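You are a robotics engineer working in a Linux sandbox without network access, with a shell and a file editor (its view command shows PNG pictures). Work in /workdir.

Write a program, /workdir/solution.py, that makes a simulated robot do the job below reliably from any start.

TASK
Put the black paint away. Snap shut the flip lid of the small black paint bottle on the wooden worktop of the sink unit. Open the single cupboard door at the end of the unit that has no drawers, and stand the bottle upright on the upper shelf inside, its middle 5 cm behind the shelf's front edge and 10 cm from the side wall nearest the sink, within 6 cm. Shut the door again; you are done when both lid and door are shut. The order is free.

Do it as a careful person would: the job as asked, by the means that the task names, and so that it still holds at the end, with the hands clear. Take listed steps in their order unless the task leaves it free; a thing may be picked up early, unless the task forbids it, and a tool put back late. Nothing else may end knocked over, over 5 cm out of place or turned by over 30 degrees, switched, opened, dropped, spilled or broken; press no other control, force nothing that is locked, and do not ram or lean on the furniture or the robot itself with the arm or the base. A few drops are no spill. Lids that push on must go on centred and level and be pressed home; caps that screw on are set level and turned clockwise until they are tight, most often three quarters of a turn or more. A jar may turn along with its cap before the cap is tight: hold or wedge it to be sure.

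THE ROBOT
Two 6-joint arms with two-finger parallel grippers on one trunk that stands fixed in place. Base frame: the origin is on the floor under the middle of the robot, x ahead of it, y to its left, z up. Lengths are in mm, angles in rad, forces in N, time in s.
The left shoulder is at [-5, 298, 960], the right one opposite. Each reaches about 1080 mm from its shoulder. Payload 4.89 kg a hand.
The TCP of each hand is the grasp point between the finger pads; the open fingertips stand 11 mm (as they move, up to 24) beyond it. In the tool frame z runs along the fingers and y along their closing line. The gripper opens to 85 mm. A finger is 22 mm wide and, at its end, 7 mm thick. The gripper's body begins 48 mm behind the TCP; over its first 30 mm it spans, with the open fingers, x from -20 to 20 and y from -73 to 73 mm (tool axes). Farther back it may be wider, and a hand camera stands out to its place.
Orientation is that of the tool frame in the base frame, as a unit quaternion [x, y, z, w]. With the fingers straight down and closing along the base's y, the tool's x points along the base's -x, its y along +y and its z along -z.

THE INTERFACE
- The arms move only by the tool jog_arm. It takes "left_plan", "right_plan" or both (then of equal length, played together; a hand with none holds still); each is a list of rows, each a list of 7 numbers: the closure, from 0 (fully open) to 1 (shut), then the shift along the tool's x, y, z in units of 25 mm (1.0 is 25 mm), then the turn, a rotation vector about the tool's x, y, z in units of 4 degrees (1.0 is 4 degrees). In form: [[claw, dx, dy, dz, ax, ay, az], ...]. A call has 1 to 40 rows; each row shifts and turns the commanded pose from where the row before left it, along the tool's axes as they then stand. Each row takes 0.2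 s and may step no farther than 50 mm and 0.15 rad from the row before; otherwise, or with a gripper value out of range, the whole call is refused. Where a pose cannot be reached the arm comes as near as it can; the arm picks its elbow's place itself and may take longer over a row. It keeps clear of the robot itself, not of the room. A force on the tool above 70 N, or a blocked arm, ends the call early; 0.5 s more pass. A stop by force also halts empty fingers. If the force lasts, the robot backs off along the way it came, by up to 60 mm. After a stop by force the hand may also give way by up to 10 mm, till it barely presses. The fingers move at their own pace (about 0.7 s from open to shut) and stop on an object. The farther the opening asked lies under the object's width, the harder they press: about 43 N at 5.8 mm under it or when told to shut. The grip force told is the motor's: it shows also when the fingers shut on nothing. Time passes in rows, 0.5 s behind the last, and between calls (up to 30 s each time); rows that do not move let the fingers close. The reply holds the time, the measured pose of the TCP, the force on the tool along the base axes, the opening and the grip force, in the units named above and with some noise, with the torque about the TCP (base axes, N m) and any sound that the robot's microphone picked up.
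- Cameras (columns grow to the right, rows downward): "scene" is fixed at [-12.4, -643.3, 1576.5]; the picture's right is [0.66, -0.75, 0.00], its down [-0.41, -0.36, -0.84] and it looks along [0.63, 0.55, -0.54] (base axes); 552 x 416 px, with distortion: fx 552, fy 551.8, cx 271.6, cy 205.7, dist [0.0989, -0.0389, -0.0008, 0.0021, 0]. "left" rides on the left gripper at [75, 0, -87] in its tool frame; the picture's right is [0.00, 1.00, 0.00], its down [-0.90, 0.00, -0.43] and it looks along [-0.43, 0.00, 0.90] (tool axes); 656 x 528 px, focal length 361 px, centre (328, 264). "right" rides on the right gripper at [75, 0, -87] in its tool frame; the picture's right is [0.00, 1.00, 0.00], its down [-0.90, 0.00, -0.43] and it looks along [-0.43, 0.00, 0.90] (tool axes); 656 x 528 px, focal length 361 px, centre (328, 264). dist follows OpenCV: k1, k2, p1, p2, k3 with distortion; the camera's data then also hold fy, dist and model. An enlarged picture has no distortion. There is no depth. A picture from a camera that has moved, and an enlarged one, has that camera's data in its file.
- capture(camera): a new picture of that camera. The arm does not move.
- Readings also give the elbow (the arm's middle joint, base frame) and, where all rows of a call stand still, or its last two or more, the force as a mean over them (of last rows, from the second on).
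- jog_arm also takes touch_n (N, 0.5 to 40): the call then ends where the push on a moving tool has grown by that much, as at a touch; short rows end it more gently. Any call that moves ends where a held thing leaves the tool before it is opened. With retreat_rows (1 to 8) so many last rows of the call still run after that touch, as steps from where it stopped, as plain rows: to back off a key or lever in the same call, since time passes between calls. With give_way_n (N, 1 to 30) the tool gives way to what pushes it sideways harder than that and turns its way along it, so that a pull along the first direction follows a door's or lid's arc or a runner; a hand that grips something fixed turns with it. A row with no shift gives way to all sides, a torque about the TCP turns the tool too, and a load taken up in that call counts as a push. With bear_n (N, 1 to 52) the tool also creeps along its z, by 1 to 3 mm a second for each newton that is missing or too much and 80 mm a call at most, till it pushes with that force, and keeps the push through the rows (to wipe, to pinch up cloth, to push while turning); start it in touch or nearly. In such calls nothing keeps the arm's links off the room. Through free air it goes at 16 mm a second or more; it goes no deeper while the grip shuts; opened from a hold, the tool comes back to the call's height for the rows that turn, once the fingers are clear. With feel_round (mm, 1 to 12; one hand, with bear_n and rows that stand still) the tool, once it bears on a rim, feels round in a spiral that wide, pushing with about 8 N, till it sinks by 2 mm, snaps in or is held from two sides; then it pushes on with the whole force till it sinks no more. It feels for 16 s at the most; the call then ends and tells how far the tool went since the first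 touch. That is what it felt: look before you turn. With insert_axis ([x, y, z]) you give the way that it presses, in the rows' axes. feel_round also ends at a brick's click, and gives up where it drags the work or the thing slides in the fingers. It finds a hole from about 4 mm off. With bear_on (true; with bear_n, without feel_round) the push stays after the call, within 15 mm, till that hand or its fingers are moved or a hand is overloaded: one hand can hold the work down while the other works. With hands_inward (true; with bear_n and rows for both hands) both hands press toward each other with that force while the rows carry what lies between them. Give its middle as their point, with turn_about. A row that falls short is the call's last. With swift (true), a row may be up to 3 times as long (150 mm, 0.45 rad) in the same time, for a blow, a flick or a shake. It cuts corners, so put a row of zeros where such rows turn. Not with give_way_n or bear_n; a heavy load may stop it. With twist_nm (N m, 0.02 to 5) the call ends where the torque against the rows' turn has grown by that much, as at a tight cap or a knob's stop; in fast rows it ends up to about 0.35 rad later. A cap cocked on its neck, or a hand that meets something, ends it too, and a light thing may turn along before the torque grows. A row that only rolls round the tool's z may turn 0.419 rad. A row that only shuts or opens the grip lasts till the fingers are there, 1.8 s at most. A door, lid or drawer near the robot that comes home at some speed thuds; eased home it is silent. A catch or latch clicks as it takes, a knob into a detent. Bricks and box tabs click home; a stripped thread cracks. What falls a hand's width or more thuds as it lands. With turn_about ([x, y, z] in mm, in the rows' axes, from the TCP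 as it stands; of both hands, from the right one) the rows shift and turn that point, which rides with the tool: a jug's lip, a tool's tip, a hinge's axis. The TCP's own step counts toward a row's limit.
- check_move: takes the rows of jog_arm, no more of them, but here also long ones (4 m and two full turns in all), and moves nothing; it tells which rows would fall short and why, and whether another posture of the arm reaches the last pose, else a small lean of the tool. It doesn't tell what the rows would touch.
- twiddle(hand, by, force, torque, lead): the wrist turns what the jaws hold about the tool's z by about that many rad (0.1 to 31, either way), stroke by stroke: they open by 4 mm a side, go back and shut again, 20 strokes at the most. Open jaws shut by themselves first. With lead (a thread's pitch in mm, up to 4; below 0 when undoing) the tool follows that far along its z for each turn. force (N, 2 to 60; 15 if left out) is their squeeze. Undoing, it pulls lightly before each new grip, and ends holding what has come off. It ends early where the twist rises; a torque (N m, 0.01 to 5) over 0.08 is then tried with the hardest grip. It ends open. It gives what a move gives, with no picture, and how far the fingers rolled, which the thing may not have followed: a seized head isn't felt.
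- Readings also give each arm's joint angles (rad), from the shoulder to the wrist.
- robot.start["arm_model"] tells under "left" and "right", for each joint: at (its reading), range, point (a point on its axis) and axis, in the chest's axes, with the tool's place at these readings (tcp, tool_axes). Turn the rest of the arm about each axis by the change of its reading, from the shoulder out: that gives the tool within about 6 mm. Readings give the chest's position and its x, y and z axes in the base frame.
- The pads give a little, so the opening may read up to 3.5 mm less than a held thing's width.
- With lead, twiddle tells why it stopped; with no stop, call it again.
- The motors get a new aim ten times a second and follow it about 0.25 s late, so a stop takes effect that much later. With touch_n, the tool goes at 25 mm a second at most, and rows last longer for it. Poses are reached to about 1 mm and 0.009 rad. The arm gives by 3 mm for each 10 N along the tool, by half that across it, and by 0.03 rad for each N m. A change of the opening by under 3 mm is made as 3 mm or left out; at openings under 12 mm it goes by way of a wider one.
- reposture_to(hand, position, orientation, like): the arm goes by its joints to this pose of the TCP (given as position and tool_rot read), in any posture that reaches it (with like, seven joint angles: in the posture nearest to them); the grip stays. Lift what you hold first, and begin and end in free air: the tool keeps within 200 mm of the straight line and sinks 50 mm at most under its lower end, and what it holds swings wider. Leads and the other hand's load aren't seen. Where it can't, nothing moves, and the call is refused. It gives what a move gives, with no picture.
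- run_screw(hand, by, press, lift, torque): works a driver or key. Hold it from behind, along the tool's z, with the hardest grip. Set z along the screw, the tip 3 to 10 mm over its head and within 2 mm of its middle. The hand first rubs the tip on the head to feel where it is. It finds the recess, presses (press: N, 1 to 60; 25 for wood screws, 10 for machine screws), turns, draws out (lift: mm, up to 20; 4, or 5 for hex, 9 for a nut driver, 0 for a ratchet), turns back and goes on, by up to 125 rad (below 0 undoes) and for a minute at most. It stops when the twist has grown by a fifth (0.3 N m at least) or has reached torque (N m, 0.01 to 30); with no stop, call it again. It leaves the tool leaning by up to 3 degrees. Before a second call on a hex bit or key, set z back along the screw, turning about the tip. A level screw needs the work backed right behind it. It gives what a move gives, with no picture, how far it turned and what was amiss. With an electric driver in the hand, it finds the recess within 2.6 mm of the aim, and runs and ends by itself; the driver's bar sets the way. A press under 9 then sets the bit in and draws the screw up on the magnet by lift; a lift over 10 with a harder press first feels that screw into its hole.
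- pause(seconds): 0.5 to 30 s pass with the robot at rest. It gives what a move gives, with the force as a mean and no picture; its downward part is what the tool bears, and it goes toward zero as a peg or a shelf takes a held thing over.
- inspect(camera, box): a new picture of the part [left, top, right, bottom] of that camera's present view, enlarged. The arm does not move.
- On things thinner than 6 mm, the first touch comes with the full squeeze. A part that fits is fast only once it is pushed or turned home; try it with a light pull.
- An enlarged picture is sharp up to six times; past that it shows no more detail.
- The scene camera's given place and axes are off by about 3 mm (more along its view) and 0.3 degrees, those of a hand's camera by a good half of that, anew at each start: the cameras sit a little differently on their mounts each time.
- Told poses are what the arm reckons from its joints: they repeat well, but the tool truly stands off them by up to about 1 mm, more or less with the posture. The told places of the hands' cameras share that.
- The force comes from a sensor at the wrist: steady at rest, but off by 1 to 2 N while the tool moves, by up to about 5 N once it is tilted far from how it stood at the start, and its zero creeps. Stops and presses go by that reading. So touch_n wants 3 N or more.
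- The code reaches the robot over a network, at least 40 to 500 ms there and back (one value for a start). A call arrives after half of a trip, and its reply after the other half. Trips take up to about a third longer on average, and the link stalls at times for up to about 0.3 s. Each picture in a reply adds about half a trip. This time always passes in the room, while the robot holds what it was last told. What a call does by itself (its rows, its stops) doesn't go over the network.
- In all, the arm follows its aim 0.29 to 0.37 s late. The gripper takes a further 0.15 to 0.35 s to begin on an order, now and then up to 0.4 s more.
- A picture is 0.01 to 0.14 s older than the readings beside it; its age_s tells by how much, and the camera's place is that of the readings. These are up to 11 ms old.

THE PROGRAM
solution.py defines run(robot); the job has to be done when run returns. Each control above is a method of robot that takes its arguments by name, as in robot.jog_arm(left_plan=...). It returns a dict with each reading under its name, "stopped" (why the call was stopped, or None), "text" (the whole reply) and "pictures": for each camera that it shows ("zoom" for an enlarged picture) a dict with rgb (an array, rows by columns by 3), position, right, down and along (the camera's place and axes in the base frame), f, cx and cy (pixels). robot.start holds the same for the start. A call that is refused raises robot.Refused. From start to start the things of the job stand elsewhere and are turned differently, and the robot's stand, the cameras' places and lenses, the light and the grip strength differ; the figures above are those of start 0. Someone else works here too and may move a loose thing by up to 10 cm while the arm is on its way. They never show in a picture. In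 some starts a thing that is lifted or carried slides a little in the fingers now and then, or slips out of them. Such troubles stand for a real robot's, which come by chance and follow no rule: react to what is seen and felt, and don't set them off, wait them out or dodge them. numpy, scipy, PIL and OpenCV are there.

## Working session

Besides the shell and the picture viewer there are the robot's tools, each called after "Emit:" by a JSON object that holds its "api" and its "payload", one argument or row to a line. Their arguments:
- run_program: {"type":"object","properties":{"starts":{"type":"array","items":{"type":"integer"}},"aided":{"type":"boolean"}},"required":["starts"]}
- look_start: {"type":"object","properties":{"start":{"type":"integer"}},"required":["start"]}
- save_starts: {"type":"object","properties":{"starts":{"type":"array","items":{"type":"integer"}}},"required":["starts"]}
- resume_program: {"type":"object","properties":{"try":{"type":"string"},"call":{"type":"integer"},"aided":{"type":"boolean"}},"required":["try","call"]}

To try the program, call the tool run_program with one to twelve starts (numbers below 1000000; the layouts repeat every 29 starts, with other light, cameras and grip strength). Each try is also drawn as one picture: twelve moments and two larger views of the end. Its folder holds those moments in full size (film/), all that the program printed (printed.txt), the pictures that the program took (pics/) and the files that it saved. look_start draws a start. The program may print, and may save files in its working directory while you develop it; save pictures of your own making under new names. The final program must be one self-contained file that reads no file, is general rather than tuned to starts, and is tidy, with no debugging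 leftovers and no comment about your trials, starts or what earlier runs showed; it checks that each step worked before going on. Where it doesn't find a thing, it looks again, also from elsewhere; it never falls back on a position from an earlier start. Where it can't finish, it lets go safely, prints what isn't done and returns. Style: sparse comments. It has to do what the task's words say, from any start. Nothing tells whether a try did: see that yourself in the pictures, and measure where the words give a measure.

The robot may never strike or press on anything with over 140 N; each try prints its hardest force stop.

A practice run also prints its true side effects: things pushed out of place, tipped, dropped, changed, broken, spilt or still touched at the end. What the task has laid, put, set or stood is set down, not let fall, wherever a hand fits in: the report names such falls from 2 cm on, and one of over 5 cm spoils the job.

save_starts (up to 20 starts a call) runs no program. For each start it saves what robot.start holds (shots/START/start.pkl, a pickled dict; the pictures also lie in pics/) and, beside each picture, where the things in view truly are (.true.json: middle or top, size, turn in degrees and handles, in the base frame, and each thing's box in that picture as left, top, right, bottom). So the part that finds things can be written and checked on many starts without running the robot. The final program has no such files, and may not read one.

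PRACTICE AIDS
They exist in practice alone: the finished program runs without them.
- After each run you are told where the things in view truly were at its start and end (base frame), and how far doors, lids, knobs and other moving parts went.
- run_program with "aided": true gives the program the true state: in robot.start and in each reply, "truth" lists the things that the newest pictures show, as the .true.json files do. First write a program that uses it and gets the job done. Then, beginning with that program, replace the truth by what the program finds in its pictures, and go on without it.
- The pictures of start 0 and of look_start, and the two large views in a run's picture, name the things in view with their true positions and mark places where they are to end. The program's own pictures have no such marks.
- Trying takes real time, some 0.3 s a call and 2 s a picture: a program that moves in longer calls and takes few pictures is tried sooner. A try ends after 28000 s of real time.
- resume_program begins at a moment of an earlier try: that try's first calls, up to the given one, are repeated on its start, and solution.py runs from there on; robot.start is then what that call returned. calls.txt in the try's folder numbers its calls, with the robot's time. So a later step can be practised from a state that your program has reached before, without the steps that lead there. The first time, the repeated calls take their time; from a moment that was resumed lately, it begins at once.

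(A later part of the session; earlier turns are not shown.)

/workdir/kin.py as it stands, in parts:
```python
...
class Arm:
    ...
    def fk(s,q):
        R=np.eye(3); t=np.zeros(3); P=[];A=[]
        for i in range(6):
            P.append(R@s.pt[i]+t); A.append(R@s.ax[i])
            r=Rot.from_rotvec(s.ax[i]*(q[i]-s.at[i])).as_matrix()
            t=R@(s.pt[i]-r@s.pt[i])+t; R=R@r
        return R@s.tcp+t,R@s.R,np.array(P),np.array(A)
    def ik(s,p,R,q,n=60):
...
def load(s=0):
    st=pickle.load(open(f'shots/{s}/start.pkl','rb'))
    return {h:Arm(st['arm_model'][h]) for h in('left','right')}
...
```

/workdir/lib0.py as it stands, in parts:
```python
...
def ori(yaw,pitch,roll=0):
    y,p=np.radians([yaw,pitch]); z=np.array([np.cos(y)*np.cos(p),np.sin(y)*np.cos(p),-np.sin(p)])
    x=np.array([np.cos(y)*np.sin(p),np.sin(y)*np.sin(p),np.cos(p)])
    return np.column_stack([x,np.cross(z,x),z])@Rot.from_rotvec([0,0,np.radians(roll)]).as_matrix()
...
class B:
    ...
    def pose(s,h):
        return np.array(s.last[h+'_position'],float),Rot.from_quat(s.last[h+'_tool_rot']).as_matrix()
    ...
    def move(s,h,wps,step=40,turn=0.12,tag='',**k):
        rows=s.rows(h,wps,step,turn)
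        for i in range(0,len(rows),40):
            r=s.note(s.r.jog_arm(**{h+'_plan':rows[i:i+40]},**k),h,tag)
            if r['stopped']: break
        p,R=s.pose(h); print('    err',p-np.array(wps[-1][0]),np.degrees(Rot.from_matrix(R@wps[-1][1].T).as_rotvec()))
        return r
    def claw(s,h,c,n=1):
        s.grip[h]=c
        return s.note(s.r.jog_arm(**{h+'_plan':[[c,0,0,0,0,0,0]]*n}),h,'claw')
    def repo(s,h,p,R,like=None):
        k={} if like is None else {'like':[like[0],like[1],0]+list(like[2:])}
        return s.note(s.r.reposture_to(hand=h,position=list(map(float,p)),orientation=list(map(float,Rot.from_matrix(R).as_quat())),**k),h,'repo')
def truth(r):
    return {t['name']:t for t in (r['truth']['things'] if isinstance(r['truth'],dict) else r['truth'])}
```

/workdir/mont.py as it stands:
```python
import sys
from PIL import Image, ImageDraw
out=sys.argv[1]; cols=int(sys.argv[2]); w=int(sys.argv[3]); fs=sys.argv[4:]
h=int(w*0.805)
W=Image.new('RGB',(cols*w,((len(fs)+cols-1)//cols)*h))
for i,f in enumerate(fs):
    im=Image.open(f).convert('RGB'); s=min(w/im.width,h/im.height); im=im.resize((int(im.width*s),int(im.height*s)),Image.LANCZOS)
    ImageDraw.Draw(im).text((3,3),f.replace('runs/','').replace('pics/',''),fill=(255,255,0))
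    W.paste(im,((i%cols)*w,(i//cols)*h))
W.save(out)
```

View /workdir/pics/a.png

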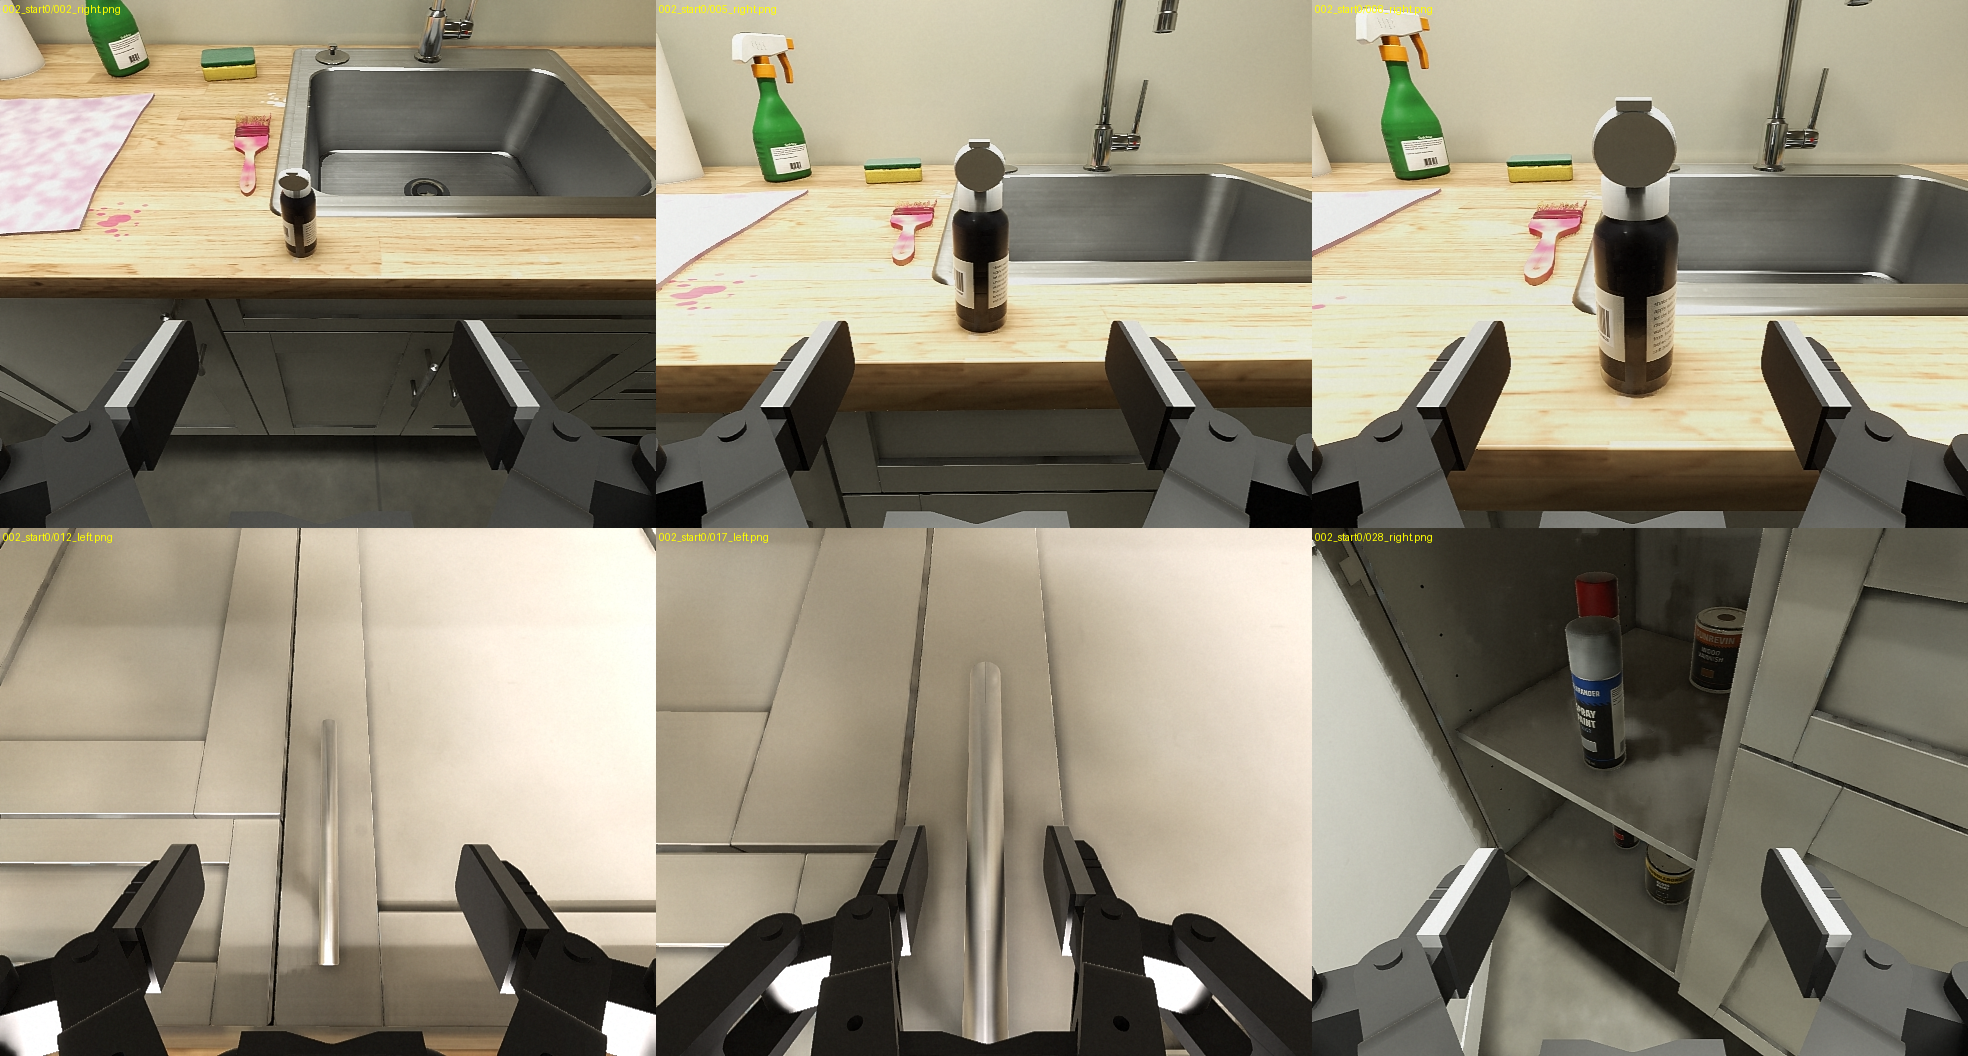

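```bash
cd /workdir; cat > exp.py <<'E'
def run(robot):
    b=B(robot); T=truth(robot.start)
    bot=np.array(T['black paint bottle']['centre']); lid=T['black paint flip lid']
    G=np.array([bot[0],bot[1],962.])
    b.repo('right',(500,-250,1100),ori(0,25),[0.1,0,1.8,0,-1.6,0])
    R=ori(40,5)
    b.move('right',[(G-100*R[:,2],R)])
    b.move('right',[(G,R)],step=20)
    b.claw('right',1-31/85)
    R2=ori(0,5)
    b.move('right',[(G,R2)],turn=.06)
    b.claw('right',.3)
    b.move('right',[(G,R)],turn=.08)
    b.claw('right',1-29/85)
    r=robot.capture(camera='right'); T=truth(r); print(T)
    lid=T['black paint flip lid']; bot=np.array(T['black paint bottle']['centre'])
    piv=np.array(lid['pivot']); f=bot-piv; f[2]=0; f/=np.linalg.norm(f); up=np.array([0,0,1.])
    hd=np.degrees(np.arctan2(f[1],f[0])); print('hd',hd)
    b.grip['left']=1
    b.move('left',[(G+[-330,230,60],ori(-45,0,-90))])
    robot.capture(camera='left')
    L=ori(hd,55,-90); print(L)
    def at(a,r=20,gap=0):
        a=np.radians(a); u=f*np.cos(a)+up*np.sin(a); n=-f*np.sin(a)+up*np.cos(a)
        return piv+r*u+(6+gap+11*abs(n@L[:,0])+7*abs(n@L[:,1]))*n-24*L[:,2],L
    b.move('left',[(at(115,gap=30)[0]+[0,0,30],L)])
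    robot.capture(camera='left')
    for a in ([115],[100,90,80,70],[60,50,40,30],[20,15]):
        r=b.move('left',[at(x) for x in a],step=6); 
        r=robot.capture(camera='right'); print('LID',truth(r).get('black paint flip lid',{}).get('now'),r['right_contact_force'])
    b.move('left',[at(15,gap=12)],step=6)
    r=robot.capture(camera='right'); print('LID',truth(r).get('black paint flip lid',{}).get('now'))
    b.move('left',[at(0,gap=6)],step=6)
    for k in range(12):
        p,_=b.pose('left')
        r=b.move('left',[(p-[0,0,1.5],L)]); print('LID',truth(r).get('black paint flip lid',{}).get('now'), 'tipz',(b.pose('left')[0]+24*L[:,2])[2]-7*abs(L[2,1]))
        if r['left_contact_force'][2]>35: break
    robot.capture(camera='right')
    b.move('left',[(at(0,gap=20)[0],L)])
    robot.capture(camera='right');robot.capture(camera='left')
E
sed -i "s/,'q',r\[h+'_joint angles'\],'stop',r\['stopped'\],list(r.get('pictures',{})), \[l for l in r\['text'\].split('\\\\n') if not l.startswith(('left_','right_','chest','clock'))\])/,'stop',r['stopped'],[l for l in r['text'].split('\\\\n') if not l.startswith(('left_','right_','chest','clock')) and 'joints allow' not in l])/" lib0.py; grep -n "stop'" lib0.py
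cat lib0.py exp.py > solution.py
```

```text
27:        print(tag,h,'t',r['clock'],'p',r[h+'_position'],'F',r[h+'_contact_force'],'T',r[h+'_ft_torque'],'w',r[h+'_gripper_width'],r[h+'_gripper_force'],'stop',r['stopped'],[l for l in r['text'].split('\n') if not l.startswith(('left_','right_','chest','clock')) and 'joints allow' not in l])
```

Emit:
{"api": "run_program", "payload": {
  "starts": [0],
  "aided": true
}}

```text
start 0: the program crashed; ended at 36 s after 15 calls; force stops 0; side effects: black bottle is still touched; picture: runs/003_start0/film.png
truly, at the start (base frame, mm): black paint flip lid middle [698.0, -223.0, 1016.0], turned to 110.0 degrees (shut 0.0, open 165.0); wash-up unit cupboard door middle [727.0, 158.0, 510.0], turned to 0.0 degrees (shut 0.0, open 94.0); black paint bottle middle [720.0, -223.0, 956.0], turned 90.0 degrees; black paint bottle's cap middle [720.0, -223.0, 999.0], turned 90.0 degrees
truly, at the end (base frame, mm): black paint flip lid middle [703.0, -209.0, 1016.0], turned to 110.0 degrees (shut 0.0, open 165.0); wash-up unit cupboard door middle [727.0, 158.0, 510.0], turned to 0.0 degrees (shut 0.0, open 94.0); black paint bottle middle [719.0, -223.0, 956.0], turned 50.0 degrees; black paint bottle's cap middle [719.0, -223.0, 999.0], turned 50.0 degrees; used two-inch brush middle [897.0, -143.0, 915.0], turned 5.0 degrees
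truly, parts that move: black paint flip lid turns from 0 (shut) to 165 (open) degrees: 110 at the start, 110 to 110 on the way, 110 at the end; wash-up unit cupboard door turns from 0 (shut) to 94 (open) degrees: 0 at the start, 0 to 0 on the way, 0 at the end
4 p [720.1, -223.3, 962.0] F [-1.0, -1.1, -1.9] T [-0.07, -0.19, 0.08] w 60.0 0.0 stop None []
 right t 20.3 p [719.7, -222.9, 961.7] F [-1.3, -0.6, -2.1] T [0.1, -0.19, -0.18] w 60.0 0.1 stop None []
    err [-0.3  0.1 -0.3] [-0.08  0.24 -0.  ]
claw right t 22.0 p [719.8, -223.0, 961.6] F [-1.3, -1.0, -2.3] T [0.12, -0.22, -0.12] w 32.9 22.8 stop None []
{'black paint flip lid': {'name': 'black paint flip lid', 'centre': [703.0, -209.0, 1016.0], 'handles': [[699.0, -206.0, 1030.0]], 'moves': 'turns', 'axis': [-0.64, -0.77, 0.0], 'pivot': [709.0, -214.0, 1004.0], 'now': 110.0, 'shut_open': [0.0, 165.0]}, 'wash-up unit cupboard door': {'name': 'wash-up unit cupboard door', 'centre': [727.0, 158.0, 510.0], 'handles': [[680.0, -56.0, 746.0]], 'moves': 'turns', 'axis': [0.0, 0.0, -1.0], 'pivot': [718.0, 408.0, 509.0], 'now': 0.0, 'shut_open': [0.0, 94.0]}, 'black paint bottle': {'name': 'black paint bottle', 'centre': [719.0, -223.0, 956.0], 'size': [34.0, 34.0, 92.0], 'yaw': 50.0, 'tilt': 0, 'foot_top_z': [910.0, 1002.0]}, "black paint bottle's cap": {'name': "black paint bottle's cap", 'centre': [719.0, -223.0, 999.0], 'size': [26.0, 26.0, 13.0], 'yaw': 50.0, 'tilt': 0, 'foot_top_z': [992.0, 1005.0]}, 'used two-inch brush': {'name': 'used two-inch brush', 'centre': [897.0, -143.0, 915.0], 'size': [186.0, 53.0, 10.0], 'yaw': 5.0, 'tilt': 1, 'foot_top_z': [909.0, 921.0]}}
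hd -41.98721249581666
 left t 28.2 p [390.2, 6.8, 1022.4] F [0.1, 6.6, 0.5] T [0.04, 0.05, -0.64] w 0.0 34.5 stop None []
    err [ 0.2 -0.2  0.4] [-0.04 -0.11  0.33]
[[ 0.67  0.61  0.43]
 [ 0.74 -0.55 -0.38]
 [ 0.    0.57 -0.82]]
 left t 31.9 p [662.5, -175.4, 1052.9] F [0.3, 2.2, 0.2] T [-0.24, 0.05, -0.12] w 0.0 34.4 stop None []
    err [-1.09 -2.27 -0.76] [ 0.08  0.16 -0.54]
 left t 35.0 p [684.1, -191.2, 1036.1] F [-0.4, 2.2, 0.2] T [-0.26, -0.03, -0.1] w 0.0 35.1 stop None []
    err [ 0.3   0.12 -0.24] [ 0.    0.16 -0.02]
Traceback (most recent call last):
  File "solution.py", line 73, in run
    r=robot.capture(camera='right'); print('LID',truth(r).get('black paint flip lid',{}).get('now'),r['right_contact_force'])
                                                                                                    ~^^^^^^^^^^^^^^^^^^^^^^^
KeyError: 'right_contact_force'
```

```bash
cd /workdir; sed -i "s/,r\['right_contact_force'\])/,list(r))/" exp.py; cat lib0.py exp.py > solution.py; head -12 runs/003_start0/printed.txt | cut -c1-200
```

```text
repo right t 4.8 p [500.2, -250.2, 1100.3] F [-0.6, -1.1, -1.5] T [0.0, -0.15, 0.09] w 85.1 0.1 stop None []
 right t 7.4 p [642.9, -286.5, 969.3] F [-1.0, -0.9, -2.2] T [0.1, -0.18, -0.09] w 85.1 0.1 stop None []
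    err [-0.79  0.53 -1.42] [-0.22  0.18  0.16]
 right t 9.7 p [720.6, -222.5, 963.1] F [-1.2, -1.0, -2.5] T [0.11, -0.22, -0.1] w 85.1 0.2 stop None []
    err [0.6 0.5 1.1] [ 0.08  0.03 -0.11]
claw right t 12.0 p [720.4, -222.7, 963.2] F [-1.5, -0.9, -2.3] T [0.09, -0.23, -0.13] w 33.2 11.2 stop None []
 right t 15.6 p [720.1, -223.1, 963.2] F [0.1, -0.9, 0.2] T [-0.02, -0.35, 0.12] w 33.6 11.4 stop None []
    err [ 0.1 -0.1  1.2] [-0.08 -0.06  0.08]
claw right t 17.4 p [720.1, -223.3, 962.0] F [-1.0, -1.1, -1.9] T [-0.07, -0.19, 0.08] w 60.0 0.0 stop None []
 right t 20.3 p [719.7, -222.9, 961.7] F [-1.3, -0.6, -2.1] T [0.1, -0.19, -0.18] w 60.0 0.1 stop None []
    err [-0.3  0.1 -0.3] [-0.08  0.24 -0.  ]
claw right t 22.0 p [719.8, -223.0, 961.6] F [-1.3, -1.0, -2.3] T [0.12, -0.22, -0.12] w 32.9 22.8 stop None []
```

Emit:
{"api": "run_program", "payload": {
  "starts": [0],
  "aided": true
}}

```text
start 0: the program ran to its end; ended at 66 s after 40 calls; force stops 0; side effects: black bottle is still touched; picture: runs/004_start0/film.png
truly, at the start (base frame, mm): black paint flip lid middle [698.0, -223.0, 1016.0], turned to 110.0 degrees (shut 0.0, open 165.0); wash-up unit cupboard door middle [727.0, 158.0, 510.0], turned to 0.0 degrees (shut 0.0, open 94.0); black paint bottle middle [720.0, -223.0, 956.0], turned 90.0 degrees; black paint bottle's cap middle [720.0, -223.0, 999.0], turned 90.0 degrees
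truly, at the end (base frame, mm): black paint flip lid middle [720.0, -223.0, 1010.0], turned to 10.0 degrees (shut 0.0, open 165.0); wash-up unit cupboard door middle [727.0, 158.0, 510.0], turned to 0.0 degrees (shut 0.0, open 94.0); black paint bottle middle [720.0, -223.0, 956.0], turned 50.0 degrees; black paint bottle's cap middle [720.0, -223.0, 999.0], turned 50.0 degrees; used two-inch brush middle [897.0, -143.0, 915.0], turned 5.0 degrees
truly, parts that move: black paint flip lid turns from 0 (shut) to 165 (open) degrees: 110 at the start, 6.5 to 110 on the way, 10 at the end; wash-up unit cupboard door turns from 0 (shut) to 94 (open) degrees: 0 at the start, 0 to 0 on the way, 0 at the end
.36 0.2  0.21]
LID 26.8
 left t 47.0 p [712.8, -217.9, 1040.3] F [-0.1, 2.0, 0.4] T [-0.19, 0.04, -0.09] w 0.0 34.5 stop None []
    err [-1.02  0.05  0.63] [-0.02 -0.1   0.23]
 left t 48.3 p [712.9, -218.0, 1038.5] F [0.2, 2.4, -0.1] T [-0.26, 0.01, -0.11] w 0.0 34.4 stop None []
    err [ 0.1 -0.1 -0.3] [-0.12 -0.14  0.22]
LID 26.4 tipz 1014.8253158826068
 left t 49.6 p [713.0, -217.7, 1036.9] F [0.0, 2.5, 0.6] T [-0.26, 0.04, -0.12] w 0.0 34.2 stop None []
    err [ 0.1  0.3 -0.1] [-0.17 -0.2  -0.27]
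LID 22.7 tipz 1013.2253158826069
 left t 50.9 p [712.9, -217.7, 1035.7] F [-0.1, 2.2, 0.6] T [-0.23, 0.01, -0.1] w 0.0 35.2 stop None []
    err [-0.1  0.   0.3] [ 0.29  0.26 -0.35]
LID 18.4 tipz 1012.0253158826068
 left t 52.2 p [712.9, -217.7, 1033.5] F [0.0, 2.3, 0.3] T [-0.24, 0.02, -0.1] w 0.0 34.4 stop None []
    err [ 0.   0.  -0.7] [-0.1  -0.17  0.12]
LID 10.0 tipz 1009.8253158826068
 left t 53.5 p [712.8, -217.7, 1032.8] F [0.3, 2.8, 1.1] T [-0.28, 0.08, -0.16] w 0.0 34.7 stop None []
    err [-0.1  0.   0.8] [-0.1  -0.17  0.12]
LID 9.9 tipz 1009.1253158826067
 left t 54.8 p [712.9, -217.8, 1032.5] F [0.2, 2.3, 3.5] T [-0.32, -0.05, -0.12] w 0.0 34.7 stop None []
    err [ 0.1 -0.1  1.2] [0.12 0.21 0.15]
LID 9.6 tipz 1008.8253158826068
 left t 56.1 p [712.9, -217.7, 1032.1] F [0.5, 2.6, 5.0] T [-0.32, -0.03, -0.14] w 0.0 34.6 stop None []
    err [0.  0.1 1.1] [ 0.11 -0.03  0.2 ]
LID 9.3 tipz 1008.4253158826067
 left t 57.4 p [712.8, -217.8, 1031.6] F [0.4, 1.5, 6.7] T [-0.28, -0.1, -0.08] w 0.0 34.6 stop None []
    err [-0.1 -0.1  1. ] [-0.13 -0.3  -0.24]
LID 7.7 tipz 1007.9253158826067
 left t 58.7 p [713.0, -217.8, 1031.3] F [0.9, 1.9, 8.5] T [-0.3, -0.05, -0.12] w 0.0 34.3 stop None []
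    err [0.2 0.  1.2] [-0.18  0.07 -0.22]
LID 7.5 tipz 1007.6253158826067
 left t 60.0 p [712.8, -217.8, 1031.1] F [0.6, 1.8, 9.9] T [-0.3, -0.13, -0.15] w 0.0 34.7 stop None []
    err [-0.2  0.   1.3] [-0.16 -0.04  0.18]
LID 7.2 tipz 1007.4253158826067
 left t 61.3 p [713.1, -218.0, 1030.8] F [-0.2, 2.0, 12.6] T [-0.35, -0.13, -0.13] w 0.0 34.2 stop None []
    err [ 0.3 -0.2  1.2] [ 0.08 -0.05  0.25]
LID 6.8 tipz 1007.1253158826067
 left t 62.6 p [713.0, -217.7, 1030.7] F [1.4, 0.7, 14.9] T [-0.38, -0.08, -0.11] w 0.0 34.9 stop None []
    err [-0.1  0.3  1.4] [-0.36 -0.05 -0.35]
LID 6.5 tipz 1007.0253158826068
 left t 64.6 p [714.3, -217.7, 1044.6] F [0.1, 2.4, -0.1] T [-0.27, 0.0, -0.13] w 0.0 34.2 stop None []
    err [ 0.48  0.25 -9.07] [0.58 0.59 0.25]
```

```bash
cd /workdir; sed -n 14,36p runs/004_start0/printed.txt | cut -c1-260; d=runs/004_start0/pics; ls $d/*.png | tr '\n' ' '; f=($(ls $d/*.png | tail -n +4)); python3 mont.py pics/a.png 3 656 ${f[0]} ${f[1]} ${f[2]} ${f[4]} ${f[-2]} ${f[-1]}
```

```text
hd -39.28940686250036
 left t 28.9 p [390.2, 6.3, 1022.4] F [0.8, 6.5, 0.8] T [0.08, 0.08, -0.69] w 0.0 34.5 stop None []
    err [ 0.2 -0.7  0.4] [ 0.18 -0.01  0.15]
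[[ 0.63  0.63  0.44]
 [ 0.77 -0.52 -0.36]
 [ 0.    0.57 -0.82]]
 left t 32.4 p [661.0, -175.8, 1054.4] F [0.0, 3.0, -0.2] T [-0.35, 0.0, -0.17] w 0.0 34.4 stop None []
    err [-0.72 -0.49  0.74] [-0.34  0.24 -0.34]
 left t 35.4 p [683.1, -192.5, 1035.9] F [0.4, 2.6, 0.3] T [-0.27, 0.08, -0.15] w 0.0 35.4 stop None []
    err [ 0.34  0.03 -0.44] [-0.02 -0.1   0.23]
LID 110.0 ['stopped', 'text', 'taken', 'truth', 'pictures']
 left t 38.1 p [696.3, -203.6, 1046.6] F [0.0, 2.8, 0.5] T [-0.3, 0.03, -0.14] w 0.0 34.9 stop None []
    err [-0.06  0.06  0.72] [-0.02 -0.1   0.23]
LID 77.5 ['stopped', 'text', 'taken', 'truth', 'pictures']
 left t 40.6 p [709.4, -214.1, 1038.7] F [0.3, 2.7, 0.6] T [-0.26, 0.09, -0.15] w 0.0 34.7 stop None []
    err [ 0.21  0.06 -0.68] [-0.09 -0.04 -0.33]
LID 35.0 ['stopped', 'text', 'taken', 'truth', 'pictures']
 left t 42.7 p [711.5, -216.5, 1037.8] F [-0.1, 2.3, 0.5] T [-0.23, 0.05, -0.12] w 0.0 34.3 stop None []
    err [-0.12 -0.36  0.86] [-0.09 -0.04 -0.33]
LID 26.9 ['stopped', 'text', 'taken', 'truth', 'pictures']
 left t 44.9 p [709.7, -214.2, 1048.1] F [0.2, 2.4, -0.3] T [-0.3, -0.02, -0.14] w 0.0 34.4 stop None []
    err [ 0.49 -0.03 -0.44] [0.36 0.2  0.21]
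LID 26.8
runs/004_start0/pics/000_left.png runs/004_start0/pics/000_right.png runs/004_start0/pics/000_scene.png runs/004_start0/pics/012_right.png runs/004_start0/pics/015_left.png runs/004_start0/pics/017_left.png runs/004_start0/pics/020_right.png runs/004_start0/pics/022_right.png runs/004_start0/pics/025_right.png runs/004_start0/pics/027_right.png runs/004_start0/pics/029_right.png runs/004_start0/pics/047_right.png runs/004_start0/pics/049_right.png runs/004_start0/pics/050_left.png 
```

View /workdir/pics/a.png

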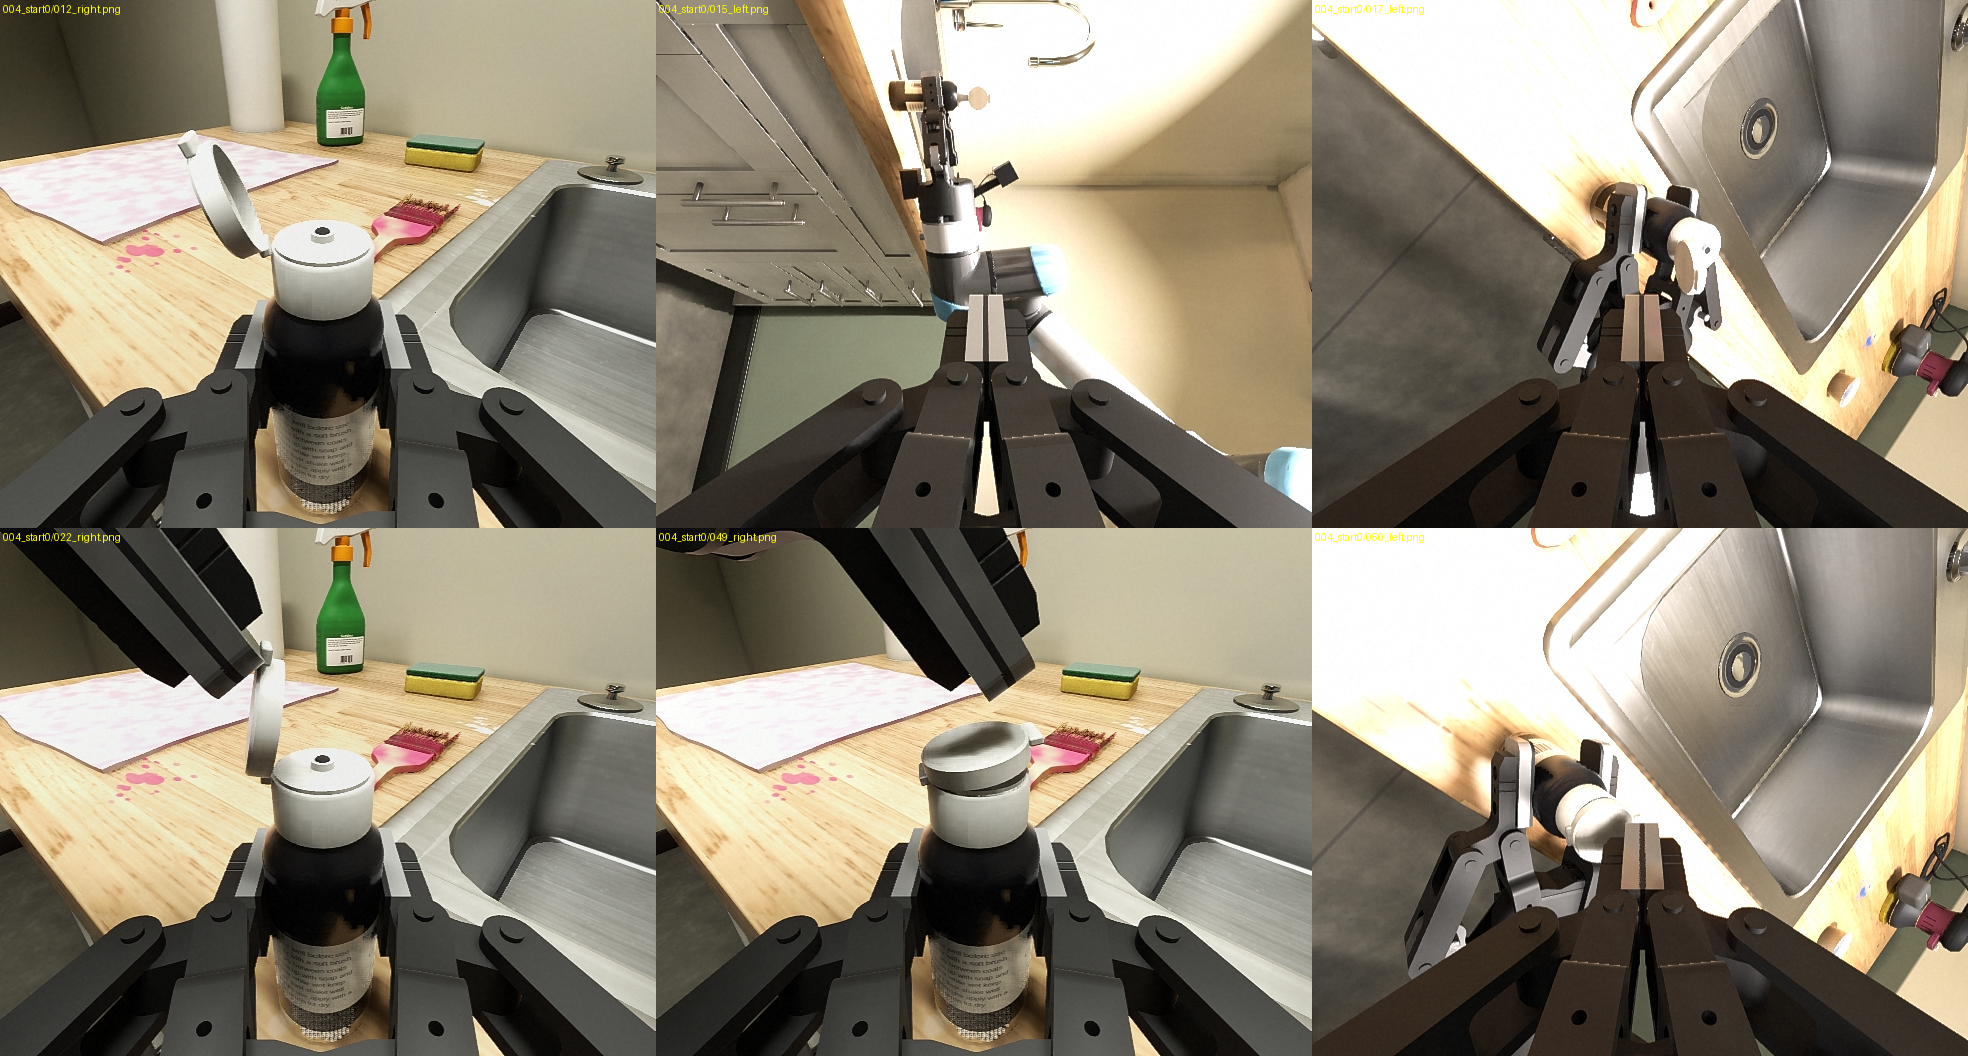

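```bash
cd /workdir; cat > geo.py <<'E'
import json,numpy as np
from PIL import Image
np.set_printoptions(precision=1,suppress=True,linewidth=170)
def pic(path):
    d=json.load(open(path+'.json')); d={k:(np.array(v) if isinstance(v,list) else v) for k,v in d.items()}
    d['rgb']=np.array(Image.open(path+'.png').convert('RGB')); return d
def ray(c,u,v): return c['along']+c['right']*(u-c['cx'])/c['f']+c['down']*(v-c['cy'])/c['f']
def hit(c,u,v,n,p):
    d=ray(c,u,v); n=np.array(n,float); return c['position']+d*((np.array(p)-c['position'])@n)/(d@n)
X,Y,Z=np.eye(3)
E
python3 -c "
from geo import *
from kin import ori
d='runs/002_start0/pics/'
c=pic(d+'002_right'); print('edge',hit(c,328,278,Z,(0,0,910)),'under',hit(c,328,298,X,(683,0,0)))
c=pic(d+'008_right'); print('edge',hit(c,328,449,Z,(0,0,910)))
c=pic(d+'005_right'); print('edge',hit(c,328,363,Z,(0,0,910)),'under',hit(c,328,409,X,(683,0,0)))
c=pic(d+'012_left'); print('bar',hit(c,329,192,X,(680,0,0)),hit(c,329,436,X,(675,0,0)),'gap',hit(c,285,300,X,(718,0,0)),'stile',hit(c,372,300,X,(718,0,0)),'top',hit(c,330,497,X,(718,0,0)),'rail',hit(c,450,378,X,(718,0,0)))
c=pic(d+'028_right'); print('shelf',hit(c,150,201,Z,(0,0,520)),hit(c,386,332,Z,(0,0,520)),'wall front',hit(c,450,0,X,(736,0,0)),hit(c,385,332,X,(736,0,0)),'can',hit(c,292,240,Z,(0,0,520)),hit(c,402,163,Z,(0,0,520)))
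c=pic('runs/004_start0/pics/015_left'); R=ori(40,5); G=np.array([720,-223,962])
for n,u,v in [('box',244,170),('box',244,198),('cam',350,161),('cam',362,177),('cam',338,172),('cam',348,187),('w2',410,265),('body',264,215),('body',318,215),('w3',275,290),('w3',300,321)]: print(n,R.T@(hit(c,u,v,R[:,1],G)-G))
c=pic('shots/11/pics/000_scene'); print('beam',hit(c,381,300,Z,(0,0,797)),hit(c,420,400,Z,(0,0,797)))
c=pic('shots/13/pics/000_scene'); print('beam',hit(c,364,185,Z,(0,0,797)),hit(c,358,380,Z,(0,0,797)))
c=pic('shots/0/pics/000_left'); print('end',hit(c,538,362,Z,(0,0,910)))
"
cat > an.py <<'E'
from kin import *
np.set_printoptions(precision=2,suppress=True,linewidth=170)
A=load()
def balls(a,q):
    p,R,P,Ax=a.fk(q); wc=p-242*R[:,2]; lat=(P[4]-P[3])/127
    out=[]
    def seg(a,b,r,n): out.extend((a+(b-a)*t,r,n) for t in np.linspace(0,1,12))
    seg(P[1],P[2]+131*lat,58,'upper'); seg(P[2],P[2]+150*lat,65,'elbow'); seg(P[2],P[3],48,'fore'); seg(P[3]-30*lat,P[4],48,'w1')
    seg(P[4]+(P[4]-wc)*.2,wc,48,'w2'); seg(wc-25*R[:,2],p-110*R[:,2],45,'w3')
    return out
def box(p,lo,hi): return np.linalg.norm(np.maximum(0,np.maximum(np.array(lo)-p,p-np.array(hi))))
def clear(a,q,px,py,opened=True):
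    B={'top':((px-35,-3000,872),(3000,py+30,910)),'front':((px,-3000,0),(3000,py-(500 if opened else 0),872))}
    return min((round(box(p,*b)-r),n,k) for p,r,n in balls(a,q) for k,b in B.items())
if __name__=='__main__':
  a=A['right']
  for px in (668,718,768,868,918):
    for py in (258,408,458,508):
        s=f'{px} {py}: '
        for hd in (-20,-10,0,10,20):
            q,ok=a.ik(np.array([px+92,py-378,572.]),ori(hd,5),[.4,1.2,1.2,.5,-1.6,0],200)
            c=clear(a,q,px,py)
            s+=f' | {hd}: '+(f'{c[0]:3d} {c[1]:4s} e{q[2]:.2f} j5 {q[4]:.1f}' if ok else '--                    ')
        print(s)
E
python3 an.py
```

```text
edge [ 676.1 -249.8  910. ] under [ 683.  -249.9  863.3]
edge [ 675.9 -223.2  910. ]
edge [ 675.1 -222.5  910. ] under [ 683.  -222.2  864.8]
bar [680.  -55.1 654.8] [675.  -55.1 827.4] gap [718.  -90.  730.8] stile [718.  -21.1 730.9] top [718.  -54.5 863.3] rail [718.   32.3 790.1]
shelf [753.3 383.  520. ] [750.  -70.1 520. ] wall front [736.  -73.5 843.5] [736.  -73.8 540.6] can [813.5 123.6 520. ] [1107.4   89.   520. ]
box [-57.2   0.  -82.2]
box [ -63.3   -0.  -118.2]
cam [ 80.6   0.  -82.8]
cam [  95.     0.  -104.3]
cam [ 64.2   0.  -95.3]
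cam [  75.9   -0.  -115.6]
w2 [ 156.6    0.  -232.8]
body [ -40.1   -0.  -143.3]
body [  32.8   -0.  -149.6]
w3 [ -40.5   -0.  -255.1]
w3 [  -9.9   -0.  -309.3]
beam [256.2  33.9 797. ] [180.1 259.6 797. ]
beam [ 169.4 -438.5  797. ] [157.1 383.6 797. ]
end [673.7 423.2 910. ]
668 258:  | -20:  40 w1   e1.25 j5 -2.4 | -10:  30 w1   e1.38 j5 -2.1 | 0:  41 w1   e1.48 j5 -1.9 | 10:  50 w1   e1.54 j5 -1.6 | 20:  38 w3   e1.57 j5 -1.4
668 408:  | -20:  45 w1   e0.72 j5 -2.6 | -10:  14 w1   e0.96 j5 -2.4 | 0:   8 w1   e1.12 j5 -2.1 | 10:  13 w1   e1.23 j5 -1.9 | 20:  12 w1   e1.30 j5 -1.7
668 458:  | -20:  50 w1   e0.38 j5 -2.6 | -10:  14 w1   e0.74 j5 -2.4 | 0:   0 w1   e0.95 j5 -2.2 | 10:   4 w1   e1.09 j5 -2.0 | 20:   2 w1   e1.17 j5 -1.7
668 508:  | -20: --                     | -10:  16 w1   e0.42 j5 -2.5 | 0:  -7 w1   e0.73 j5 -2.3 | 10:  -4 w1   e0.91 j5 -2.0 | 20:  -7 w1   e1.02 j5 -1.8
718 258:  | -20:  41 w1   e1.09 j5 -2.3 | -10:  34 w1   e1.23 j5 -2.1 | 0:  45 w1   e1.33 j5 -1.9 | 10:  53 w1   e1.39 j5 -1.6 | 20:  38 w3   e1.42 j5 -1.4
718 408:  | -20:  42 w1   e0.45 j5 -2.5 | -10:  15 w1   e0.76 j5 -2.3 | 0:  14 w1   e0.95 j5 -2.1 | 10:  19 w1   e1.07 j5 -1.9 | 20:  17 w1   e1.14 j5 -1.6
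718 458:  | -20: --                     | -10:  14 w1   e0.49 j5 -2.4 | 0:   5 w1   e0.75 j5 -2.2 | 10:  10 w1   e0.91 j5 -1.9 | 20:   7 w1   e1.00 j5 -1.7
718 508:  | -20: --                     | -10: --                     | 0:  -2 w1   e0.47 j5 -2.2 | 10:   2 w1   e0.70 j5 -2.0 | 20:  -1 w1   e0.83 j5 -1.8
768 258:  | -20:  42 w1   e0.89 j5 -2.3 | -10:  38 w1   e1.05 j5 -2.1 | 0:  49 w1   e1.16 j5 -1.8 | 10:  56 w1   e1.22 j5 -1.6 | 20:  38 w3   e1.25 j5 -1.4
768 408:  | -20: --                     | -10:  17 w1   e0.48 j5 -2.3 | 0:  18 w1   e0.73 j5 -2.1 | 10:  23 w1   e0.87 j5 -1.8 | 20:  21 w1   e0.95 j5 -1.6
768 458:  | -20: --                     | -10: --                     | 0:  10 w1   e0.47 j5 -2.1 | 10:  14 w1   e0.68 j5 -1.9 | 20:  12 w1   e0.79 j5 -1.7
768 508:  | -20: --                     | -10: --                     | 0: --                     | 10:   6 w1   e0.39 j5 -2.0 | 20:   3 w1   e0.57 j5 -1.7
868 258:  | -20: --                     | -10:  44 w1   e0.52 j5 -2.0 | 0:  55 w1   e0.69 j5 -1.8 | 10:  59 w3   e0.78 j5 -1.6 | 20:  38 w3   e0.80 j5 -1.3
868 408:  | -20: --                     | -10: --                     | 0: --                     | 10: --                     | 20:  28 w1   e0.27 j5 -1.5
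868 458:  | -20: --                     | -10: --                     | 0: --                     | 10: --                     | 20: --                    
868 508:  | -20: --                     | -10: --                     | 0: --                     | 10: --                     | 20: --                    
918 258:  | -20: --                     | -10: --                     | 0:  57 w1   e0.21 j5 -1.8 | 10:  59 w3   e0.40 j5 -1.6 | 20:  38 w3   e0.42 j5 -1.3
918 408:  | -20: --                     | -10: --                     | 0: --                     | 10: --                     | 20: --                    
918 458:  | -20: --                     | -10: --                     | 0: --                     | 10: --                     | 20: --                    
918 508:  | -20: --                     | -10: --                     | 0: --                     | 10: --                     | 20: --                    
```

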